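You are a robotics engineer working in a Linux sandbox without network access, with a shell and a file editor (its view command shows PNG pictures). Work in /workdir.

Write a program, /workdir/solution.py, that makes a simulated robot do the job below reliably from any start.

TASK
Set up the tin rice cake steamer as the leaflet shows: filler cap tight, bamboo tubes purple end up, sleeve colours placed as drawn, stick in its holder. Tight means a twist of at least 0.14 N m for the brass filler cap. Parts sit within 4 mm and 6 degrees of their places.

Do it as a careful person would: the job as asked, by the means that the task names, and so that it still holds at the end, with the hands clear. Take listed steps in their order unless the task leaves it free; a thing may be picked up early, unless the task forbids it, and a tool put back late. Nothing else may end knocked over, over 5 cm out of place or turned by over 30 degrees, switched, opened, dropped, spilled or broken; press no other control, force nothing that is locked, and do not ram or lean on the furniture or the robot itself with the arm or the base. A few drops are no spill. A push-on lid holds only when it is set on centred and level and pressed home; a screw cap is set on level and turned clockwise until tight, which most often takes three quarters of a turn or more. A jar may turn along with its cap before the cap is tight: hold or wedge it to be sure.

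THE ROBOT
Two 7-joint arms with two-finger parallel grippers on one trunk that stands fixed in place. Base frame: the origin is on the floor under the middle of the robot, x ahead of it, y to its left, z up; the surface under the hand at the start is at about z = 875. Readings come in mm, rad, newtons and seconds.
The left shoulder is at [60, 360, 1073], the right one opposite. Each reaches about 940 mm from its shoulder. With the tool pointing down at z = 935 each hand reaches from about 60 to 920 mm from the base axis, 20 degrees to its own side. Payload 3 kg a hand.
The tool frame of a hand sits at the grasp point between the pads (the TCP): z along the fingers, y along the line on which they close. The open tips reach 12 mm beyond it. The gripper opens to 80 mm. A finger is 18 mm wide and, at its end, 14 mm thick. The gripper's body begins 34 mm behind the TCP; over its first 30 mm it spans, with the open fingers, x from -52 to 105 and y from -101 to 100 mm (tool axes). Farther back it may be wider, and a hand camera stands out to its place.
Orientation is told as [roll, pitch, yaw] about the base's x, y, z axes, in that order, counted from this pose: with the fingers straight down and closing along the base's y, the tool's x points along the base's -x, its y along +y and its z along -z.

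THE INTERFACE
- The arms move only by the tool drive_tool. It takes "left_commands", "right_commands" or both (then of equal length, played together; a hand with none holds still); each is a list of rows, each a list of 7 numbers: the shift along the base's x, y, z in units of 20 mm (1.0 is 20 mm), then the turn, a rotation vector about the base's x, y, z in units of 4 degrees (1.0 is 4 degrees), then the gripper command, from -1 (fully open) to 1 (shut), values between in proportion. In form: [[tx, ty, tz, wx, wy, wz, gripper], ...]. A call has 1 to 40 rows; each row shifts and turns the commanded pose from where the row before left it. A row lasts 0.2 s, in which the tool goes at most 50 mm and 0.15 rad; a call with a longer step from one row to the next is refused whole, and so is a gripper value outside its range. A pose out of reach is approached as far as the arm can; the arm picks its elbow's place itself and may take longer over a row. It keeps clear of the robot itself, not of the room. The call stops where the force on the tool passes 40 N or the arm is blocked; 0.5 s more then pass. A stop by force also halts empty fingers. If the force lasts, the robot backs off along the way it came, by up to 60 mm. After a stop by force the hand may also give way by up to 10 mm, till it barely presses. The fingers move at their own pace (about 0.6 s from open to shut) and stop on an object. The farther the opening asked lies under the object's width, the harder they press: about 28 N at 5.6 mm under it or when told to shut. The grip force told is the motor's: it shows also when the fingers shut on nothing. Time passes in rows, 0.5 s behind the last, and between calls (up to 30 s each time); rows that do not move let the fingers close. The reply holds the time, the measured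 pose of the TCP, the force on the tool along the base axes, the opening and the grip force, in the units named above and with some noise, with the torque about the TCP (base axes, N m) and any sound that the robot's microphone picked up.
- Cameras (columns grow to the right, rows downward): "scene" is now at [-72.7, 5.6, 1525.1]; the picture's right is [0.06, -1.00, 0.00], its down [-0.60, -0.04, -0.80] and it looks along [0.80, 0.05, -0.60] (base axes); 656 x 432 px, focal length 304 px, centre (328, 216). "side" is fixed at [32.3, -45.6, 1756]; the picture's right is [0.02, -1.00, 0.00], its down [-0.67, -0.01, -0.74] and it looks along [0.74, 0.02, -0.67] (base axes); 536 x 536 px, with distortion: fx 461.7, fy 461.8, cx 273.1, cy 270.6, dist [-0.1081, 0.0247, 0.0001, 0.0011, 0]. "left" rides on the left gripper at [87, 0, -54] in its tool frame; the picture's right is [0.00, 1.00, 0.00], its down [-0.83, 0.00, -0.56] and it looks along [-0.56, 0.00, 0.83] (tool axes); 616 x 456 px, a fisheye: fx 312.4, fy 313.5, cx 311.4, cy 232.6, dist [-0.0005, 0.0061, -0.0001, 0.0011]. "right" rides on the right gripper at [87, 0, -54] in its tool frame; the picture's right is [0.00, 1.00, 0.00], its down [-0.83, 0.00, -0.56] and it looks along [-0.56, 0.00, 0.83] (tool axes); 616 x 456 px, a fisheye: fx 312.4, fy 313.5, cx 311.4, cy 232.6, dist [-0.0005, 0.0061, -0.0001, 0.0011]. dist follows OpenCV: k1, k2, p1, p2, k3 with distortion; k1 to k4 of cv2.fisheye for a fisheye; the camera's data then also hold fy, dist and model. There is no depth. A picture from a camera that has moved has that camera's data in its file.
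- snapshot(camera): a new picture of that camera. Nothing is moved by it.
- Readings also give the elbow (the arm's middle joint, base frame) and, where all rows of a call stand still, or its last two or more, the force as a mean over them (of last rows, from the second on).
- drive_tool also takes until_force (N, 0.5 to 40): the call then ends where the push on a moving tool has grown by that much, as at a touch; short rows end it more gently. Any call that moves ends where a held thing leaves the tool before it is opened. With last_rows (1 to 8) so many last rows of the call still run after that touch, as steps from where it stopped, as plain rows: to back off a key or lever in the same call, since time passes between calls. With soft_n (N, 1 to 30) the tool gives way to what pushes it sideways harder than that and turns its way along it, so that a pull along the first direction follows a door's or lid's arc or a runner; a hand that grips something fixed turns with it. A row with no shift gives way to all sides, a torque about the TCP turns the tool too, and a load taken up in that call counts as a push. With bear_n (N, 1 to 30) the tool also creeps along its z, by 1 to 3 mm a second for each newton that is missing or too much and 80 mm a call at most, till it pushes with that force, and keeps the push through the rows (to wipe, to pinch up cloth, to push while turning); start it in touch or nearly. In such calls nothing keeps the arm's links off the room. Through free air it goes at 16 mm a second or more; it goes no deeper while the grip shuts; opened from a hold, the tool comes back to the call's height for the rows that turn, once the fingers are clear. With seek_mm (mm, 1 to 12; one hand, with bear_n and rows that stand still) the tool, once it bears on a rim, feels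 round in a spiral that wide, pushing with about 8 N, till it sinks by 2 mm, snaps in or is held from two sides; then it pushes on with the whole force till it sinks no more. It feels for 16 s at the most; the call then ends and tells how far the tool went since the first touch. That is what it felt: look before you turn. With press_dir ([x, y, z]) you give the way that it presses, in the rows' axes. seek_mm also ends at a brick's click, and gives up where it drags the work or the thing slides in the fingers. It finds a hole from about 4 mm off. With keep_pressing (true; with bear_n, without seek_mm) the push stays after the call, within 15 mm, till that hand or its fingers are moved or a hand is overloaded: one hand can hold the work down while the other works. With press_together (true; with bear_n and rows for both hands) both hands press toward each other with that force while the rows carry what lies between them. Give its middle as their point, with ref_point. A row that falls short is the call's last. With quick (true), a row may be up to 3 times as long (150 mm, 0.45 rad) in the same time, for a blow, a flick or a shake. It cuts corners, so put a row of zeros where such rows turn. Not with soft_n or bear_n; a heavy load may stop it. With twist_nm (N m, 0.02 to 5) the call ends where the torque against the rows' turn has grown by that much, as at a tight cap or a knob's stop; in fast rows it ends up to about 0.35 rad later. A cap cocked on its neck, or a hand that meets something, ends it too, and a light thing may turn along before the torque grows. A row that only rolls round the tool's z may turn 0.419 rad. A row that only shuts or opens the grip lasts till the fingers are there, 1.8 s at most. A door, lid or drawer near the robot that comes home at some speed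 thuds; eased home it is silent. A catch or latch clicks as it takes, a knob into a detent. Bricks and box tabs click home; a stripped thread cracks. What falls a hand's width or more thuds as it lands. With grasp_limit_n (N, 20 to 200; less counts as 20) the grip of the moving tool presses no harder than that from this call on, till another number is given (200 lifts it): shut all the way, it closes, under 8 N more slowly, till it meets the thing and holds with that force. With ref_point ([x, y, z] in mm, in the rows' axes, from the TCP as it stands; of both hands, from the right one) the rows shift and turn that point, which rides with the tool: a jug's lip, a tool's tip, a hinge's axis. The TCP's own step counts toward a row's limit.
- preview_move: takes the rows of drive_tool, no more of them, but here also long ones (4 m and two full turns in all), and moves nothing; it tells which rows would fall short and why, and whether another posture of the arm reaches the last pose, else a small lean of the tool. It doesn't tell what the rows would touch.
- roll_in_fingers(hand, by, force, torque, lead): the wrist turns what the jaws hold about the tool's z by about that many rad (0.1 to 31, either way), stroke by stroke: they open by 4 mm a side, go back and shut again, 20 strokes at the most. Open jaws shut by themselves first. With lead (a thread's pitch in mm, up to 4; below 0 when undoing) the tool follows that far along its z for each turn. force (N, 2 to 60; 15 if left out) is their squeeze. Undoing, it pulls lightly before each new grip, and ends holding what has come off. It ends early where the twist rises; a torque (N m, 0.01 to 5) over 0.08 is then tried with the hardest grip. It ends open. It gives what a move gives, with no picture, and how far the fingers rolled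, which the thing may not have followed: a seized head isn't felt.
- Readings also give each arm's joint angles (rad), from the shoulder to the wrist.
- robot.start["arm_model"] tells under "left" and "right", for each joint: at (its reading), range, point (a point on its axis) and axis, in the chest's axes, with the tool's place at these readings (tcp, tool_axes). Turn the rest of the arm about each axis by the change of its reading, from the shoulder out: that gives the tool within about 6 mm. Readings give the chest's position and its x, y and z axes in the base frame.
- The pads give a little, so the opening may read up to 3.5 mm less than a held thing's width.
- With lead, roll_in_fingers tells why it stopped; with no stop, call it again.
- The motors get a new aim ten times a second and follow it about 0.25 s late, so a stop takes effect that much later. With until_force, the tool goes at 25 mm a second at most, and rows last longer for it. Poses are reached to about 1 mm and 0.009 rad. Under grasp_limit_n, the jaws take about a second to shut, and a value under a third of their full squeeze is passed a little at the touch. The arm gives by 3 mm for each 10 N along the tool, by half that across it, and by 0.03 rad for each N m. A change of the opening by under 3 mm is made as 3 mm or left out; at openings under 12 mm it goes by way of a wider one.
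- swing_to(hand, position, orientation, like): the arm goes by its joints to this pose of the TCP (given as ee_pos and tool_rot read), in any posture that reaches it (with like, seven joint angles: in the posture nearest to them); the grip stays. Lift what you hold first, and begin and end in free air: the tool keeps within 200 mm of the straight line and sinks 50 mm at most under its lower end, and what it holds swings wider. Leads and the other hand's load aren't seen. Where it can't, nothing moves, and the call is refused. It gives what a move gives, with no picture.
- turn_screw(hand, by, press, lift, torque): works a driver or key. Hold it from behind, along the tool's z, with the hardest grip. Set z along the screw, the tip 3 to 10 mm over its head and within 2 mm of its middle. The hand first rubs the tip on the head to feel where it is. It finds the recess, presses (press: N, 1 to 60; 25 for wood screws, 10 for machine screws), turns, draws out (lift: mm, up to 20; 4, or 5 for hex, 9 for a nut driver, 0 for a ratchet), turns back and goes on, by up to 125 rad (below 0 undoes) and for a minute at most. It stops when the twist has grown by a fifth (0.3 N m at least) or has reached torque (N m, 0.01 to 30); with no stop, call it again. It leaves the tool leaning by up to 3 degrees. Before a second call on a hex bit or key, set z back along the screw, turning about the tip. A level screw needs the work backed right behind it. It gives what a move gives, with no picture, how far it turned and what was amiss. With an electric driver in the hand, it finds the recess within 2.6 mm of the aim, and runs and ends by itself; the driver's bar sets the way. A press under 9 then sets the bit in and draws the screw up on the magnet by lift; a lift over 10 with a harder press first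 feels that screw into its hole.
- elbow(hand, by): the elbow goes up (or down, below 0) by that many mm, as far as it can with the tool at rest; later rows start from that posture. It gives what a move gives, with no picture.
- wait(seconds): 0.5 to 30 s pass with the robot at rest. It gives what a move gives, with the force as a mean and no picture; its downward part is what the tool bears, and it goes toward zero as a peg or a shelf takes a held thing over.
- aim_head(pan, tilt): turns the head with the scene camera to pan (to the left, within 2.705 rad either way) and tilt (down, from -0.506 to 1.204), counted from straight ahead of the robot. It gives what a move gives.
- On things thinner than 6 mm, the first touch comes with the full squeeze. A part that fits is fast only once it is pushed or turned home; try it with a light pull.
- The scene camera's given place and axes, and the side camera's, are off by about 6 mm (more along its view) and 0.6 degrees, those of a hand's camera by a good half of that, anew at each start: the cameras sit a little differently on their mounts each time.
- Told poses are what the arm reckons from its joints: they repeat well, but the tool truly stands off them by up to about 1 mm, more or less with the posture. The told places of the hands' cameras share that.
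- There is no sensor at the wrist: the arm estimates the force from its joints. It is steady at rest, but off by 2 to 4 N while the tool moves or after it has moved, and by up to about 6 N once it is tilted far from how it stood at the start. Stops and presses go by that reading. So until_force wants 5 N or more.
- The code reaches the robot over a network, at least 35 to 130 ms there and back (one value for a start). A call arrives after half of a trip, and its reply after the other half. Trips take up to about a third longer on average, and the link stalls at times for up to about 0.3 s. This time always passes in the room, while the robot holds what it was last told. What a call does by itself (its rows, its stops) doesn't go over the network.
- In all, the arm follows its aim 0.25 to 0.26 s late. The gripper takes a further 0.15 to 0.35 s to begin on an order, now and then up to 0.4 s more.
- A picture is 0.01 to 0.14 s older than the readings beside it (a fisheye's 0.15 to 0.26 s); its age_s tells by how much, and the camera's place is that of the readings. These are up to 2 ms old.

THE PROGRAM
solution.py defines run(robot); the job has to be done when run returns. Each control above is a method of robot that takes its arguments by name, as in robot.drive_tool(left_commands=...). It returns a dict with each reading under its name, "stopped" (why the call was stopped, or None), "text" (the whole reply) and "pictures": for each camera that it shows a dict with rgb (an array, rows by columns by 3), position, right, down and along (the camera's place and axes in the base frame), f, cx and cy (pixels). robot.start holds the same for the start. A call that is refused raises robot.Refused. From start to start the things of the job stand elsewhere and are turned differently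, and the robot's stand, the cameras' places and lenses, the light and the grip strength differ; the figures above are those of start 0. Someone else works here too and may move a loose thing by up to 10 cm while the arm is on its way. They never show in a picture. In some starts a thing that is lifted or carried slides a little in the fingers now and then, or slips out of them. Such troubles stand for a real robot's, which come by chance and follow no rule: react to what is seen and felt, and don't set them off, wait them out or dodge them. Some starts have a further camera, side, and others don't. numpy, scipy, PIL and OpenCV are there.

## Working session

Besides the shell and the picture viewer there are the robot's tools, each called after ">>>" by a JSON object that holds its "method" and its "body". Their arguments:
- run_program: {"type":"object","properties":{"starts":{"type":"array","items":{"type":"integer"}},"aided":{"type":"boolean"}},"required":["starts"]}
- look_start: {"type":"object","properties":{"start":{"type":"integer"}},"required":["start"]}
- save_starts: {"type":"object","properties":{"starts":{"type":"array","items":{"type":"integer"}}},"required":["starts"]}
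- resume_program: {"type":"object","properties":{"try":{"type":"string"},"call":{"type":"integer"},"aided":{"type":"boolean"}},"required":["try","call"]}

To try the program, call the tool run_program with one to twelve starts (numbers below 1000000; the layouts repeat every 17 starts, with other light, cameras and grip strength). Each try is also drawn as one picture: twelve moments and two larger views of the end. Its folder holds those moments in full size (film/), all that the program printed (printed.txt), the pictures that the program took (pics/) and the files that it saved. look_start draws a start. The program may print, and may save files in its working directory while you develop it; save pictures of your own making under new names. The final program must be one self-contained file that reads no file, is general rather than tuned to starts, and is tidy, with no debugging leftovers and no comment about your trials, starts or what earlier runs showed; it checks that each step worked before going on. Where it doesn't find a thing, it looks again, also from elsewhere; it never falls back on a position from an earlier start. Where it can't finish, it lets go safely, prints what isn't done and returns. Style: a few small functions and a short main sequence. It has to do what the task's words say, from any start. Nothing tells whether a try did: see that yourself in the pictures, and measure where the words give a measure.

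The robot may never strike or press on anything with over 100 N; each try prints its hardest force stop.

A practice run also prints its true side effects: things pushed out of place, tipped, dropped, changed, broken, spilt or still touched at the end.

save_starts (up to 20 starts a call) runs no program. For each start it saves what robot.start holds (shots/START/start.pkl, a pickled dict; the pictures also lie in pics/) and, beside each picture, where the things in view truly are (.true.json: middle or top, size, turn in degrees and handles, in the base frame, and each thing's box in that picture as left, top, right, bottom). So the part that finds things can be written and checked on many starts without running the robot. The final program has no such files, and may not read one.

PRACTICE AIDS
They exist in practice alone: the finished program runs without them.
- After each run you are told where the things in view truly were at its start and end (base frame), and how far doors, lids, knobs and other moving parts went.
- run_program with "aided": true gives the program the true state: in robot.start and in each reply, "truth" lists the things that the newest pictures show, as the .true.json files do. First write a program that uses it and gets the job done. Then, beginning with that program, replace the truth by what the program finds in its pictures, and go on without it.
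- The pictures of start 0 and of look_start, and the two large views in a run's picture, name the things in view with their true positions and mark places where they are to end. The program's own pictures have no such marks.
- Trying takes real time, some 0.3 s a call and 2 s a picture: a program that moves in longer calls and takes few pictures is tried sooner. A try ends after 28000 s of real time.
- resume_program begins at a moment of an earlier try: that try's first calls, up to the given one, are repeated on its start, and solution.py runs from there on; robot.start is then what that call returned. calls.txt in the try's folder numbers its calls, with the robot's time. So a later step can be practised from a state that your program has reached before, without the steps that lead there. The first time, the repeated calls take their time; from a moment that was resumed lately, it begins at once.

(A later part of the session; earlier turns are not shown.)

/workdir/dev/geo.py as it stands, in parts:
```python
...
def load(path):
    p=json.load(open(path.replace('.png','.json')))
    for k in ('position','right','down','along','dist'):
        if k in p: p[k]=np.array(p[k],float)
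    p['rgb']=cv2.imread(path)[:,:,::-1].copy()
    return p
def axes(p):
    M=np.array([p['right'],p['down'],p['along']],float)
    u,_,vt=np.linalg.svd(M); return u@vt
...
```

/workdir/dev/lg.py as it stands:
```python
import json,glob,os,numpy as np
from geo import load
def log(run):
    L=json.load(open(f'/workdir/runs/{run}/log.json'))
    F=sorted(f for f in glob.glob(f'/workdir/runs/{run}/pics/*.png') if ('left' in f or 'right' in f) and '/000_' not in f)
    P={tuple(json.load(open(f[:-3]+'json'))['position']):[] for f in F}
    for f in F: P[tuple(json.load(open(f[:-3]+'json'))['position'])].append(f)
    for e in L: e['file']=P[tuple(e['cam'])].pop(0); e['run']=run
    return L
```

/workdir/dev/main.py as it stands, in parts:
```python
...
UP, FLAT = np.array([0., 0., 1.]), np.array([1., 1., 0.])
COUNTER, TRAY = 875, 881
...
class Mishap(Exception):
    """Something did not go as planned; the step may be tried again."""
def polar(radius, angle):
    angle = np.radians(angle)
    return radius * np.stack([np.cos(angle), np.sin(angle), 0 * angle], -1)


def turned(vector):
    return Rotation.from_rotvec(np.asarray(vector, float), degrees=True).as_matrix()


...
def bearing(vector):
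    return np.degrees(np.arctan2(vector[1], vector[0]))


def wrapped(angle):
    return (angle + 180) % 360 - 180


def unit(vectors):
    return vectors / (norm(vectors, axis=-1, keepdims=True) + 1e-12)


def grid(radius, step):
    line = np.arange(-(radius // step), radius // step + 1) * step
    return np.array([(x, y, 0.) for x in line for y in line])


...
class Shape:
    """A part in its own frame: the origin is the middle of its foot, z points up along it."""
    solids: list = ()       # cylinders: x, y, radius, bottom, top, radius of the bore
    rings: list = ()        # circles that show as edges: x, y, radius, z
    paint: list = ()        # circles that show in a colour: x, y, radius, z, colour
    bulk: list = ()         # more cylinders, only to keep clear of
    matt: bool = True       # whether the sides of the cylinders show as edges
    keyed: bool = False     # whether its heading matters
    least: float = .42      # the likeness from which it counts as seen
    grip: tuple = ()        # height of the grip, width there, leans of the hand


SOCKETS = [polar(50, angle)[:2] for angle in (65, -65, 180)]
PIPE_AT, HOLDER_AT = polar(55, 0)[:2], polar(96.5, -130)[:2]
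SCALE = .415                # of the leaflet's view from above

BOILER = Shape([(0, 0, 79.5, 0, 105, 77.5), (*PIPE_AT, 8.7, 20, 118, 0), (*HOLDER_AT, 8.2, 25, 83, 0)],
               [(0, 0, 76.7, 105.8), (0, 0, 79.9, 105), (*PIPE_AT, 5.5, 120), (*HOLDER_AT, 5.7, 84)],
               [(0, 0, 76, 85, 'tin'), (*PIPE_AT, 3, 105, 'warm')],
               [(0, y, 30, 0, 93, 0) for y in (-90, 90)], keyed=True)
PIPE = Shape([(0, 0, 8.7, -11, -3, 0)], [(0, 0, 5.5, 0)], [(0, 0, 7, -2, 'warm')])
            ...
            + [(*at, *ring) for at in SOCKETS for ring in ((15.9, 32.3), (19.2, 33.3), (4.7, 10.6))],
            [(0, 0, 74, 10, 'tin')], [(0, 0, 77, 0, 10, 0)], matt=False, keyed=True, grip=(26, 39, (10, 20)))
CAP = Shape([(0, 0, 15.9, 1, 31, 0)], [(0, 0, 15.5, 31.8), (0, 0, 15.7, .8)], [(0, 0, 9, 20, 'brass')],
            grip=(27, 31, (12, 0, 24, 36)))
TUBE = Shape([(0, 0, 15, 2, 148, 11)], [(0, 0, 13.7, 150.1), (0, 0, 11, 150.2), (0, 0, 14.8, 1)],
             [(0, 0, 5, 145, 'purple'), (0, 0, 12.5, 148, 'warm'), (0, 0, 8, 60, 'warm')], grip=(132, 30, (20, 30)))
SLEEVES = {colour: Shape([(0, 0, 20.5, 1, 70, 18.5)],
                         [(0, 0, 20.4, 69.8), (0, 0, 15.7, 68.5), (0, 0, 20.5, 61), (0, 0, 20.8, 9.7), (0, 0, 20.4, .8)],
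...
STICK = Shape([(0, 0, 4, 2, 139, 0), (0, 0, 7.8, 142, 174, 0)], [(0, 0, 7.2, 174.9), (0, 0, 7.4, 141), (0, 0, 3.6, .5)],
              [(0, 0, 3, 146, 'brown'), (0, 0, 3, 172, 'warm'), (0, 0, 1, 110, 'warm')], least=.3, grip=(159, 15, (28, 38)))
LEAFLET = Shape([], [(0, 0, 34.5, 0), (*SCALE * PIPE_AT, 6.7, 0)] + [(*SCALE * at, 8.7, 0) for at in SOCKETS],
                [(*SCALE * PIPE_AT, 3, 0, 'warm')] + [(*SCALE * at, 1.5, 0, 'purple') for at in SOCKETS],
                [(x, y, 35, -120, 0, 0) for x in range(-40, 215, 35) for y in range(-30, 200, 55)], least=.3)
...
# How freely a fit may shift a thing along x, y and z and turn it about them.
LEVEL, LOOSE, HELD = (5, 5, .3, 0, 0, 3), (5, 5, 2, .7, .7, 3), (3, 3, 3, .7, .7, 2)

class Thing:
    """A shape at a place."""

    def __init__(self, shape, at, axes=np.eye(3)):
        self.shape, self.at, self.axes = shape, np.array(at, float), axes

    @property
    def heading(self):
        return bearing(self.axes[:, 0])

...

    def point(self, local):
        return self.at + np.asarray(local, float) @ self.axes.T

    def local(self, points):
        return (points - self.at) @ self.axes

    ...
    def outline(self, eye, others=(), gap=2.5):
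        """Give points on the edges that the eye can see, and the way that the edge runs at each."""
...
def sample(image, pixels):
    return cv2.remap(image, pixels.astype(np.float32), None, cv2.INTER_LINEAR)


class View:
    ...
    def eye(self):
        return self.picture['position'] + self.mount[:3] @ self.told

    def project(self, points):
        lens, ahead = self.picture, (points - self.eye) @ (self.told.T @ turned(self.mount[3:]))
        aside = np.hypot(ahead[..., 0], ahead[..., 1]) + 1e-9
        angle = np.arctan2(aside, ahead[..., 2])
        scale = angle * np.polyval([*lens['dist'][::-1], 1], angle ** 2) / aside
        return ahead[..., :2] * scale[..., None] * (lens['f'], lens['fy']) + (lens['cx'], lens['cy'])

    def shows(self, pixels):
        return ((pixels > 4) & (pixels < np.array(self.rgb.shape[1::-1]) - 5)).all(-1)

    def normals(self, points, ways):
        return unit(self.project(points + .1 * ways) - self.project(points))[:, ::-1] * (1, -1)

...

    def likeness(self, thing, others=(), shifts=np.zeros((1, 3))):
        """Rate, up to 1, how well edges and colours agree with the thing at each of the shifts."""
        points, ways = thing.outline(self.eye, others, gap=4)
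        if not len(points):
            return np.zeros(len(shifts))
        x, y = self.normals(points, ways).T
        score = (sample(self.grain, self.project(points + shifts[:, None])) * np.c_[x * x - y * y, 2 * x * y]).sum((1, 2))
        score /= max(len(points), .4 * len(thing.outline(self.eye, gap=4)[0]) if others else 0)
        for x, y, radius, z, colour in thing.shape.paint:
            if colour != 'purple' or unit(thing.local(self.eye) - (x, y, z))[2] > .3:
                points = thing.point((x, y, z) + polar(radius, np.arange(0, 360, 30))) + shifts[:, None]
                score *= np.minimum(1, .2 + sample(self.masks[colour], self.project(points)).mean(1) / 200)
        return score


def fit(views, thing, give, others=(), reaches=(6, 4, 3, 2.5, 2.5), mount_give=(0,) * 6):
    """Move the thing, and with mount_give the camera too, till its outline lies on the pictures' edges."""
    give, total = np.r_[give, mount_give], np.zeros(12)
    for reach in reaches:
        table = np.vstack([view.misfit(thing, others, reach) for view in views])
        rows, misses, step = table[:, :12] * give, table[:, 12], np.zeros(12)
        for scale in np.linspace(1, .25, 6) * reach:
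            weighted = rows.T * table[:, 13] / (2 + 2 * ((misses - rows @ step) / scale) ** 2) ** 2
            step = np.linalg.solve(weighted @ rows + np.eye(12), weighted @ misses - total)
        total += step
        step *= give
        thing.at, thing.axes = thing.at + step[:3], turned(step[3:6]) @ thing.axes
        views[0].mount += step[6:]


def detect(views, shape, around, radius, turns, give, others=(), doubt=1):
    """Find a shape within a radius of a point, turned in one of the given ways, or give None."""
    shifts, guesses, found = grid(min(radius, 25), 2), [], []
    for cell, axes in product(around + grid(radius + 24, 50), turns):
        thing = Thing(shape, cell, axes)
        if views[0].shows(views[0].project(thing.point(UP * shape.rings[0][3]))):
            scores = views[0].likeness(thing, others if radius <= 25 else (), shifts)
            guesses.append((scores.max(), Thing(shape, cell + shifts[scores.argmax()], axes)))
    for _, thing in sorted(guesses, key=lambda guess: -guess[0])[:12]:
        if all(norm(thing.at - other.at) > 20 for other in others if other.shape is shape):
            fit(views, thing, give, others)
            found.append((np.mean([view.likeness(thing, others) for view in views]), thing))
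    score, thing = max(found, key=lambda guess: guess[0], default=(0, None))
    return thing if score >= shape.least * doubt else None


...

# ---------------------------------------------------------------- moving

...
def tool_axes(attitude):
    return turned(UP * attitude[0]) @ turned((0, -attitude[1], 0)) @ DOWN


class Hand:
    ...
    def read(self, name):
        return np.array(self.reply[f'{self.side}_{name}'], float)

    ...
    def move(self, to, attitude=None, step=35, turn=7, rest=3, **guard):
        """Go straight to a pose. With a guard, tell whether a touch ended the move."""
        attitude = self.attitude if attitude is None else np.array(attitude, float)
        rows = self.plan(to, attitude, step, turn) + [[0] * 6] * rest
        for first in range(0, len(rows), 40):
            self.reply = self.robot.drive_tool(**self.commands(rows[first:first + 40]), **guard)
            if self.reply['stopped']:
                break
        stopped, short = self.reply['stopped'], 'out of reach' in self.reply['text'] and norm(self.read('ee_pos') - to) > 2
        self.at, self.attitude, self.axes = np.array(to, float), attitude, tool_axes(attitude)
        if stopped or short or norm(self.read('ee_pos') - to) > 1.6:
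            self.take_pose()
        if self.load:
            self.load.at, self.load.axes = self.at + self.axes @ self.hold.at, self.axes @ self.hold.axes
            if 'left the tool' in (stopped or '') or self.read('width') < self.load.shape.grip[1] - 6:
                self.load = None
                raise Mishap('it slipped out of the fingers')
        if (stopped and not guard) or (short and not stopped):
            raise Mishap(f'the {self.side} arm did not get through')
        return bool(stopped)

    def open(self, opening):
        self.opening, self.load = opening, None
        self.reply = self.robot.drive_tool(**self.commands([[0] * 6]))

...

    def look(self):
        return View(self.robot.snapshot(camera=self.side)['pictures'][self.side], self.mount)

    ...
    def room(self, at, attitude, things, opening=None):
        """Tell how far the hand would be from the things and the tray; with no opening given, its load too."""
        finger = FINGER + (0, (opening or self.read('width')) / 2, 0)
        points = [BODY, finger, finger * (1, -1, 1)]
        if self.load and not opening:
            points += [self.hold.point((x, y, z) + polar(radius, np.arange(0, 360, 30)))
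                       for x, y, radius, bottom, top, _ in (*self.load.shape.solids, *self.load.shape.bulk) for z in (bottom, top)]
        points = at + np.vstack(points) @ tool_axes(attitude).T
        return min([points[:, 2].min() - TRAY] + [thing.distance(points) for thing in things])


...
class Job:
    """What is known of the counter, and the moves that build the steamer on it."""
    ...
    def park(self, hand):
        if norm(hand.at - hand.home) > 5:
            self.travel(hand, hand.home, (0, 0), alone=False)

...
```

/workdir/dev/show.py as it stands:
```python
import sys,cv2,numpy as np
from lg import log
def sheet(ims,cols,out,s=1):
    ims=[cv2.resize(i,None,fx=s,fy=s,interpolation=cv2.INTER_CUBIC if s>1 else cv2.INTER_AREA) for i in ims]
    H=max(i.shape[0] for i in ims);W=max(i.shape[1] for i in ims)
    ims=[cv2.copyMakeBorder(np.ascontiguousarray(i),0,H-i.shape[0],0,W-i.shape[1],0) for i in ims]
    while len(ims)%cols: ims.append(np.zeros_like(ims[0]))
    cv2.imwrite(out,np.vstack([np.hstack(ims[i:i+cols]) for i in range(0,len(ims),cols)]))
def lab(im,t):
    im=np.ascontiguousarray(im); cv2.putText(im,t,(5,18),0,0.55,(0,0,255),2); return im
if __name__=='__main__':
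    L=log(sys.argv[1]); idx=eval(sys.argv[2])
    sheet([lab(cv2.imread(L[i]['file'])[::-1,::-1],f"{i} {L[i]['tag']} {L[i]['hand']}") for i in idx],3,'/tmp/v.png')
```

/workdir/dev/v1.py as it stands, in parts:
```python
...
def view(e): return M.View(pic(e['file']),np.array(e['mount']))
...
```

View /tmp/v.png

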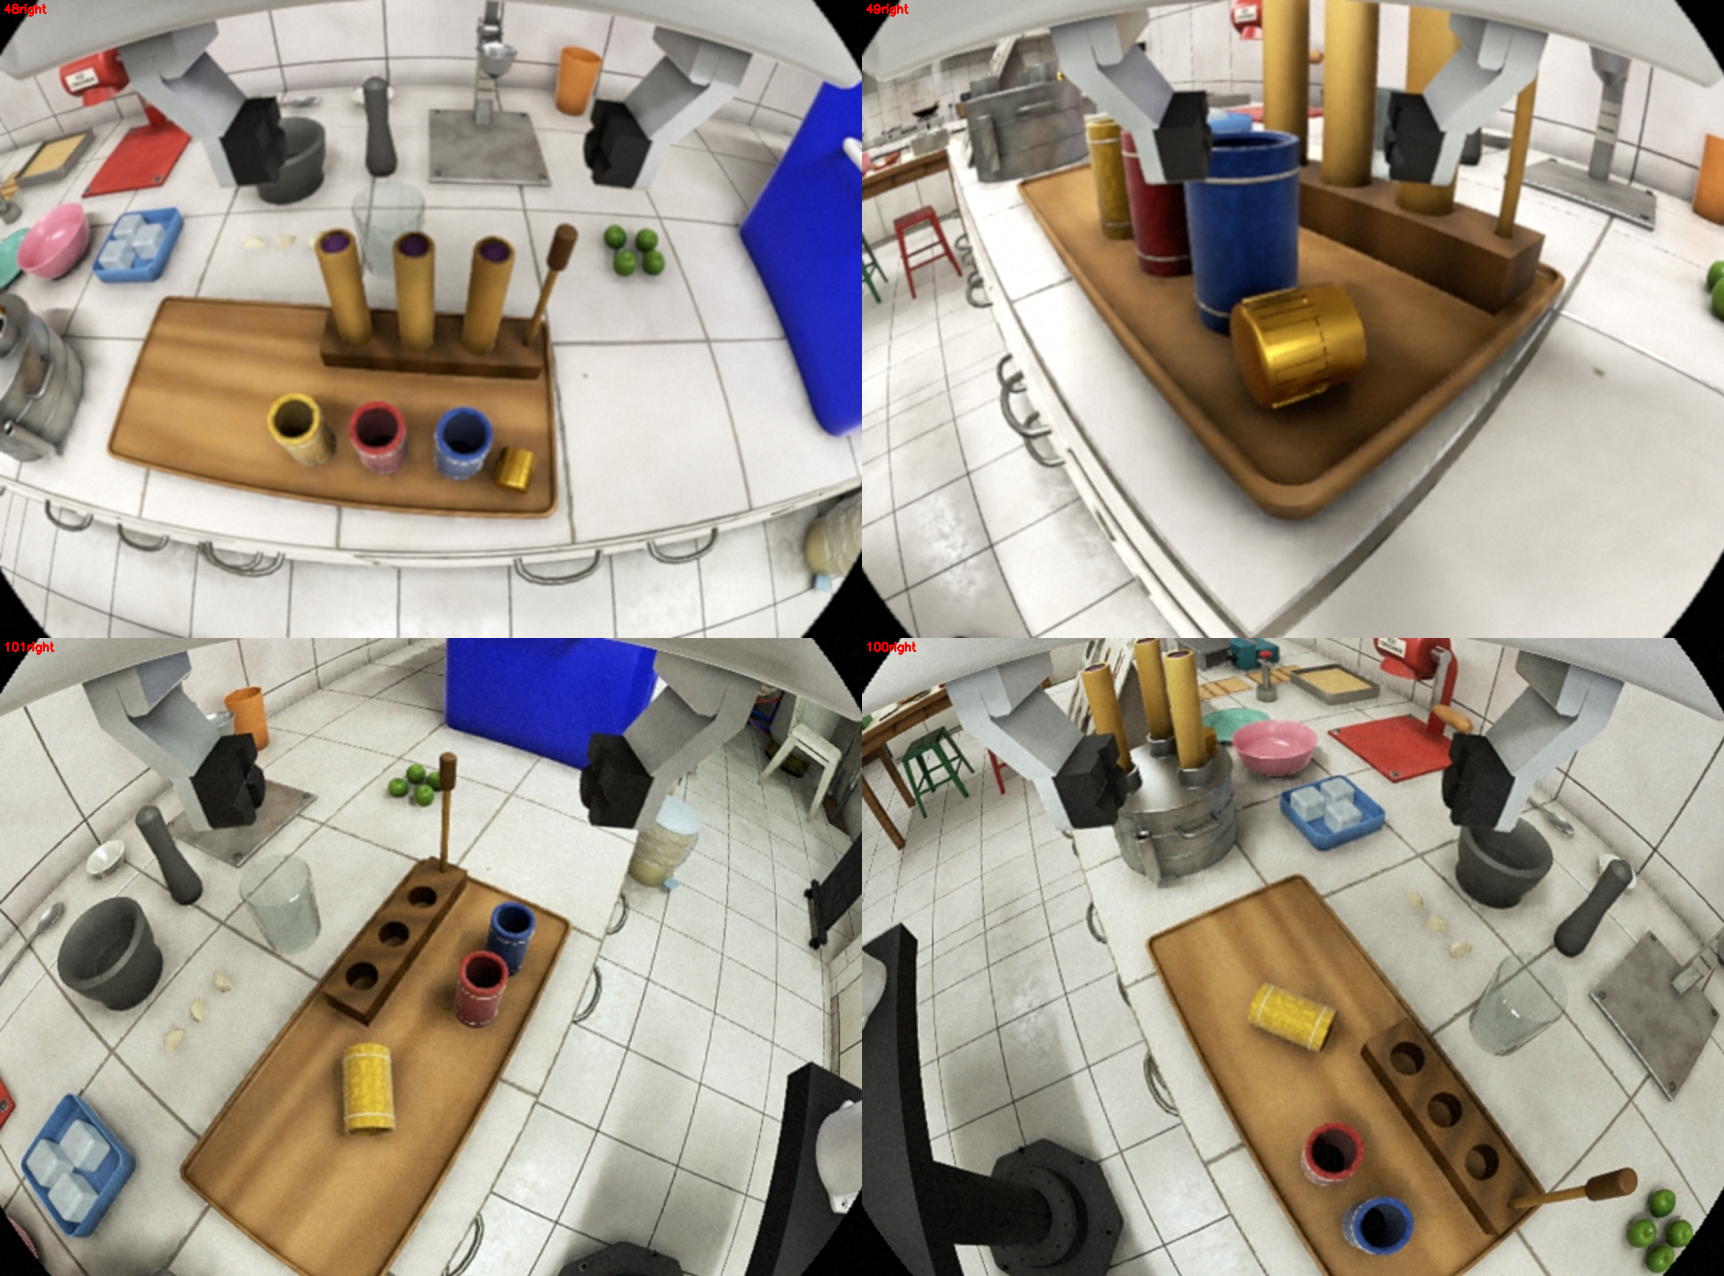

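```bash
cd /workdir; cp dev/main.py dev/main_026.py; cat > /tmp/ed.py <<'E'
import re
s=open('dev/main.py').read()
def rep(a,b,n=1):
    global s
    assert s.count(a)==n,(s.count(a),a)
    s=s.replace(a,b)
def between(a,b,new):
    global s
    i=s.index(a); j=s.index(b,i); s=s[:i]+new+s[j:]
# ---- shapes
rep("""    grip: tuple = ()        # height of the grip, width there, leans of the hand
""","""    grip: tuple = ()        # height of the grip, width there, leans of the hand
    play: list = ((0, 0, 0),)   # turns by which it may be off its known pose
    mark: tuple = ()        # a circle of paint by which its ends are told apart

    @property
    def length(self):
        return self.solids[0][3] + self.solids[-1][4]
""")
rep("""SCALE = .415                # of the leaflet's view from above
""","""SCALE = .415                # of the leaflet's view from above
SWIVEL = [UP * angle for angle in (0, -6, 6)]
""")
rep("for y in (-90, 90)], keyed=True)","for y in (-90, 90)], keyed=True, play=SWIVEL)")
rep("matt=False, keyed=True, grip=(26, 39, (10, 20)))","matt=False, keyed=True, play=SWIVEL,\n            grip=(26, 39, (10, 20)))")
rep("grip=(27, 31, (12, 0, 24, 36)))","grip=(27, 31, (12, 0, 24)), mark=(0, 0, 4, 1, 'dark'))")
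rep("""(0, 0, 8, 60, 'warm')], grip=(132, 30, (20, 30)))""","""(0, 0, 8, 60, 'warm')],
             grip=(132, 30, (20, 30)), mark=(0, 0, 4, 146, 'purple'))""")
rep("""(0, 0, 1, 110, 'warm')], least=.3, grip=(159, 15, (28, 38)))""","""(0, 0, 1, 110, 'warm')],
              least=.3, grip=(159, 15, (28, 38)), play=grid(3, 3))""")
rep("""LEVEL, LOOSE, HELD = (5, 5, .3, 0, 0, 3), (5, 5, 2, .7, .7, 3), (3, 3, 3, .7, .7, 2)""",
"""LEVEL, LOOSE, HELD = (5, 5, .3, 0, 0, 3), (5, 5, 2, .7, .7, 3), (3, 3, 3, 1, 1, 2)""")
between('''    """A shape at a place."""''','''    def point(self, local)''','''    """A shape at a place. score tells how well it was last seen there; a lost thing is no longer there."""

    def __init__(self, shape, at, axes=np.eye(3)):
        self.shape, self.at, self.axes = shape, np.array(at, float), axes
        self.score, self.lost = 0, False

    @property
    def heading(self):
        return bearing(self.axes[:, 0])

    @property
    def tilt(self):
        return np.degrees(np.arccos(np.clip(self.axes[2, 2], -1, 1)))

    @property
    def lying(self):
        return self.tilt > 45

    @property
    def middle(self):
        return self.point(UP * self.shape.length / 2)

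    def standing(self, height):
        return Thing(self.shape, self.at * FLAT + height * UP, turned(UP * self.heading))

    def flipped(self):
        return Thing(self.shape, self.point(UP * self.shape.length), self.axes * (1, -1, -1))

''')
between('''    def likeness(self, thing''','''def fit(views''','''    def coloured(self, thing, paint, shifts=np.zeros((1, 3))):
        """Give the share of a circle of paint that shows in its colour, at each of the shifts."""
        x, y, radius, z, colour = paint
        points = thing.point((x, y, z) + polar(radius, np.arange(0, 360, 30))) + shifts[:, None]
        return sample(self.masks[colour], self.project(points)).mean(1) / 255

    def likeness(self, thing, others=(), shifts=np.zeros((1, 3))):
        """Rate, up to 1, how well edges and colours agree with the thing at each of the shifts."""
        score = np.ones(len(shifts))
        for paint in thing.shape.paint:
            if paint[4] != 'purple' or unit(thing.local(self.eye) - UP * paint[3])[2] > .3:
                score *= np.minimum(1, .2 + 1.3 * self.coloured(thing, paint, shifts))
        points, ways = thing.outline(self.eye, others, gap=4)
        if not len(points):
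            return 0 * score
        x, y = self.normals(points, ways).T
        hopeful = score >= score.max() / 2
        grain = sample(self.grain, self.project(points + shifts[hopeful, None]))
        score[hopeful] *= (grain * np.c_[x * x - y * y, 2 * x * y]).sum((1, 2))
        return hopeful * score / max(len(points), .4 * len(thing.outline(self.eye, gap=4)[0]) if others else 0)


''')
between('''def detect(views''','''# ---------------------------------------------------------------- moving''','''def detect(views, poses, radius, give, others=(), doubt=1):
    """Find a thing within a radius of one of the given poses, or give None."""
    shape, shifts, guesses, found = poses[0].shape, grid(min(radius, 25), 2), [], []
    for pose, cell in product(poses, grid(radius + 24, 50)):
        thing = Thing(shape, pose.at + cell, pose.axes)
        if views[0].shows(views[0].project(thing.point(UP * shape.rings[0][3]))):
            thing.at += shifts[views[0].likeness(thing, others if radius <= 25 else (), shifts).argmax()]
            guesses.append((sum(view.likeness(thing)[0] for view in views), thing))
    for _, thing in sorted(guesses, key=lambda guess: -guess[0])[:12]:
        fit(views, thing, give, others)
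        thing.score = np.mean([view.likeness(thing, others) for view in views])
        if all(norm(thing.middle - other.middle) > 20 for other in others if other.shape is shape):
            found.append(thing)
    return max((thing for thing in found if thing.score >= shape.least * doubt), key=lambda thing: thing.score, default=None)


def discover(views, shape, around, others):
    """Find a shape that stands anywhere near a point, at its height, or give None."""
    if shape is LEAFLET:
        poses = [Thing(shape, around, turned(UP * heading) @ turned((0, -60, 0))) for heading in (-12, 0, 12)]
        return detect(views, poses, 300, (5, 5, 3, 3, 3, 3))
    if not shape.keyed:
        return detect(views, [Thing(shape, around)], 300, LOOSE, others)
    rim = replace(shape, solids=shape.solids[:1], rings=shape.rings[:1], paint=shape.paint[:1])
    rim = detect(views, [Thing(rim, around)], 300, LOOSE)
    return rim and detect(views, [Thing(shape, rim.at, turned(UP * heading)) for heading in range(0, 360, 5)], 3, LOOSE)


def discover_fallen(views, shape, around, others):
    """Find a shape that lies on the tray or the counter near a point, or give None."""
    middle = around * FLAT + UP * ((TRAY + COUNTER) / 2 + shape.solids[-1][2])
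    poses = [Thing(shape, middle - polar(shape.length / 2, way), turned(UP * way) @ turned((0, 90, 0))) for way in range(0, 360, 6)]
    return detect(views, poses, 200, (5, 5, 3, 2, 2, 3), others)


''')
# ---- hand
rep("""                self.load = None
                raise Mishap('it slipped""","""                self.load.lost, self.load = True, None
                raise Mishap('it slipped""")
rep("how far the hand would be from the things and the tray;","how far the hand would be from the things and the counter;")
rep("points[:, 2].min() - TRAY]","points[:, 2].min() - COUNTER]")
rep('''    def look(self):''','''    def placing(self, at, attitude):
        """Give the pose at an attitude that brings the load's foot to a point."""
        return at - tool_axes(attitude) @ self.hold.at, attitude

    def upright(self, at, heading):
        """Give the pose at a heading in which the load stands at a point, as upright as the camera's bracket allows."""
        lean = bearing((-self.hold.axes[2, 2], -self.hold.axes[0, 2]))
        return self.placing(at, (heading, min(lean, 14 + self.load.shape.grip[0] / 2)))

    def stances(self, at):
        return [self.upright(at, heading) for heading in self.headings(at)]

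    def headings(self, at):
        """List the headings that the hand can take at a point, the easier first."""
        return [bearing(at - self.shoulder) + side for side in sorted(range(-110, 111, 10), key=abs)]

    def unwound(self, at, heading):
        """Add or take off a full turn, so that the heading is within the wrist's range at a point."""
        middle = bearing(at - self.shoulder) - 45
        return middle + wrapped(heading - middle)

    def span(self, at):
        return norm((at - self.shoulder) * FLAT)

    def look(self):''')
open('dev/main.py','w').write(s)
E
python3 /tmp/ed.py; cat > /tmp/el.py <<'E'


def run(robot):
    job = Job(robot); h = job.right
    np.set_printoptions(precision=1, suppress=True)
    job.park(job.left); job.park(h)
    print('home', h.read('elbow'), h.reply['right_joint angles'])
    h.reply = robot.elbow(hand='right', by=-150); print('down', h.read('elbow'), h.reply['right_joint angles'], h.read('ee_pos'), h.reply['clock'])
    h.move(h.at + (0, 10, 0)); print('moved', h.read('elbow'), h.reply['right_joint angles'], h.read('ee_pos'))
    h.reply = robot.elbow(hand='right', by=300); print('up', h.read('elbow'), h.reply['right_joint angles'], h.read('ee_pos'), h.reply['clock'], h.reply['text'][:200])
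    h.move(h.at + (0, -10, 0)); print('moved', h.read('elbow'), h.reply['right_joint angles'], h.read('ee_pos'))
    h.open(44)
    for lean in (-48, -60, -70):
        h.move(np.array([620., -440, 1050]), (-180, lean))
        h.move(np.array([620., -440, 935]), step=15)
        t = h.move(np.array([620., -440, 880]), step=2, until_force=6)
        print(lean, t, h.read('ee_pos'), h.attitude, h.read('ft_force'), h.reply['right_wrist_torque'], h.reply['right_joint angles'])
        h.move(np.array([620., -440, 1050]), step=15)
E
cat dev/main_026.py /tmp/el.py > solution.py
```

```text
(no output)
```

>>> {"method": "run_program", "body": {"starts": [6], "aided": true}}

```text
start 6: the program crashed; ended at 53 s after 18 calls; force stops 0; side effects: none; picture: runs/028_start6/film.png
truly, at the start (base frame, mm): tin steamer boiler middle [657.0, 251.0, 935.0], turned -91.0 degrees; tin nozzle lid middle [698.0, -5.0, 898.0], turned -59.0 degrees; bamboo tube middle [743.0, -159.0, 956.0], turned -94.0 degrees; cloth grip sleeve middle [637.0, -188.0, 916.0], turned -94.0 degrees; bamboo tube middle [739.0, -215.0, 956.0], turned -94.0 degrees; cloth grip sleeve middle [633.0, -252.0, 916.0], turned -94.0 degrees; bamboo tube middle [735.0, -271.0, 956.0], turned -94.0 degrees; cloth grip sleeve middle [642.0, -124.0, 916.0], turned -94.0 degrees; push stick middle [730.0, -317.0, 969.0], turned -94.0 degrees; brass filler cap middle [632.0, -306.0, 897.0], turned -94.0 degrees; steamer parts tray middle [690.0, -122.0, 892.0], turned -94.0 degrees
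truly, at the end (base frame, mm): tin steamer boiler middle [657.0, 251.0, 935.0], turned -91.0 degrees; tin nozzle lid middle [698.0, -5.0, 898.0], turned -59.0 degrees; bamboo tube middle [743.0, -159.0, 956.0], turned -94.0 degrees; cloth grip sleeve middle [637.0, -188.0, 916.0], turned -94.0 degrees; bamboo tube middle [739.0, -215.0, 956.0], turned -94.0 degrees; cloth grip sleeve middle [633.0, -252.0, 916.0], turned -94.0 degrees; bamboo tube middle [735.0, -271.0, 956.0], turned -94.0 degrees; cloth grip sleeve middle [642.0, -124.0, 916.0], turned -94.0 degrees; push stick middle [730.0, -317.0, 969.0], turned -94.0 degrees; brass filler cap middle [632.0, -306.0, 897.0], turned -94.0 degrees; calamansi middle [849.0, -458.0, 889.0], turned -101.0 degrees; calamansi middle [851.0, -499.0, 888.0], turned 180.0 degrees; calamansi middle [892.0, -457.0, 888.0], turned -59.0 degrees; calamansi middle [888.0, -500.0, 888.0], turned -140.0 degrees; steamer parts tray middle [690.0, -122.0, 892.0], turned -94.0 degrees; drinking glass middle [860.0, -185.0, 918.0], turned 180.0 degrees
home [  39.2 -366.  1399.2] [0.037, -0.318, -0.068, 2.054, -0.023, 1.405, -0.024]
down [ 151.8 -621.  1246.1] [1.662, -1.147, -0.965, 1.963, -0.915, 1.897, 0.731] [ 520.3 -379.7 1209.9] 8.1
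moved [ 154. -618. 1250.] [1.67, -1.133, -0.969, 1.965, -0.902, 1.885, 0.745] [ 519.8 -369.7 1210.2]
up [  41.8 -419.9 1394. ] [0.585, -0.372, -0.506, 2.051, -0.178, 1.424, 0.134] [ 519.5 -369.8 1210.4] 11.7 clock: 11.7
left_ee_pos: [520.2, 380.5, 1209.8]
left_tool_rot: [0.0, 0.002, 0.0]
left_ft_force: [-0.8, -0.5, -0.3]
left_wrist_torque: [0.0, -0.12, 0.11]
left_width: 79.9
left_grasp_force: 0.1
left_joi
moved [  42.1 -421.  1393. ] [0.578, -0.374, -0.517, 2.049, -0.183, 1.424, 0.119] [ 519.7 -379.4 1210.3]
-48 True [ 620.7 -439.8  890. ] [-179.8  -48.2] [ 0.7 -1.2 -3. ] [0.42, 0.01, 0.22] [0.569, 0.363, -0.654, 2.262, 2.539, 0.326, 0.7]
-60 True [ 619.2 -440.   897.1] [-179.9  -59.7] [ 0.7 -0.4 -3.7] [0.3, -0.13, 0.24] [0.414, 0.284, -0.546, 2.356, 2.803, 0.541, 0.36]
Traceback (most recent call last):
  File "solution.py", line 793, in run
    t = h.move(np.array([620., -440, 880]), step=2, until_force=6)
  File "solution.py", line 358, in move
    raise Mishap(f'the {self.side} arm did not get through')
<run_path>.Mishap: the right arm did not get through
```

```bash
cd /workdir
ls runs/028_start6/film; dev/py -c "
import cv2,glob
from show import sheet
f=sorted(glob.glob('runs/028_start6/film/*'))
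print(cv2.imread(f[0]).shape)
sheet([cv2.imread(x) for x in (f[5],f[8])],2,'/tmp/v.png',1)
"
```

```text
00_0s.png
01_5s.png
02_5s.png
03_12s.png
04_22s.png
05_31s.png
06_31s.png
07_36s.png
08_43s.png
09_48s.png
10_48s.png
11_53s.png
(400, 640, 3)
```

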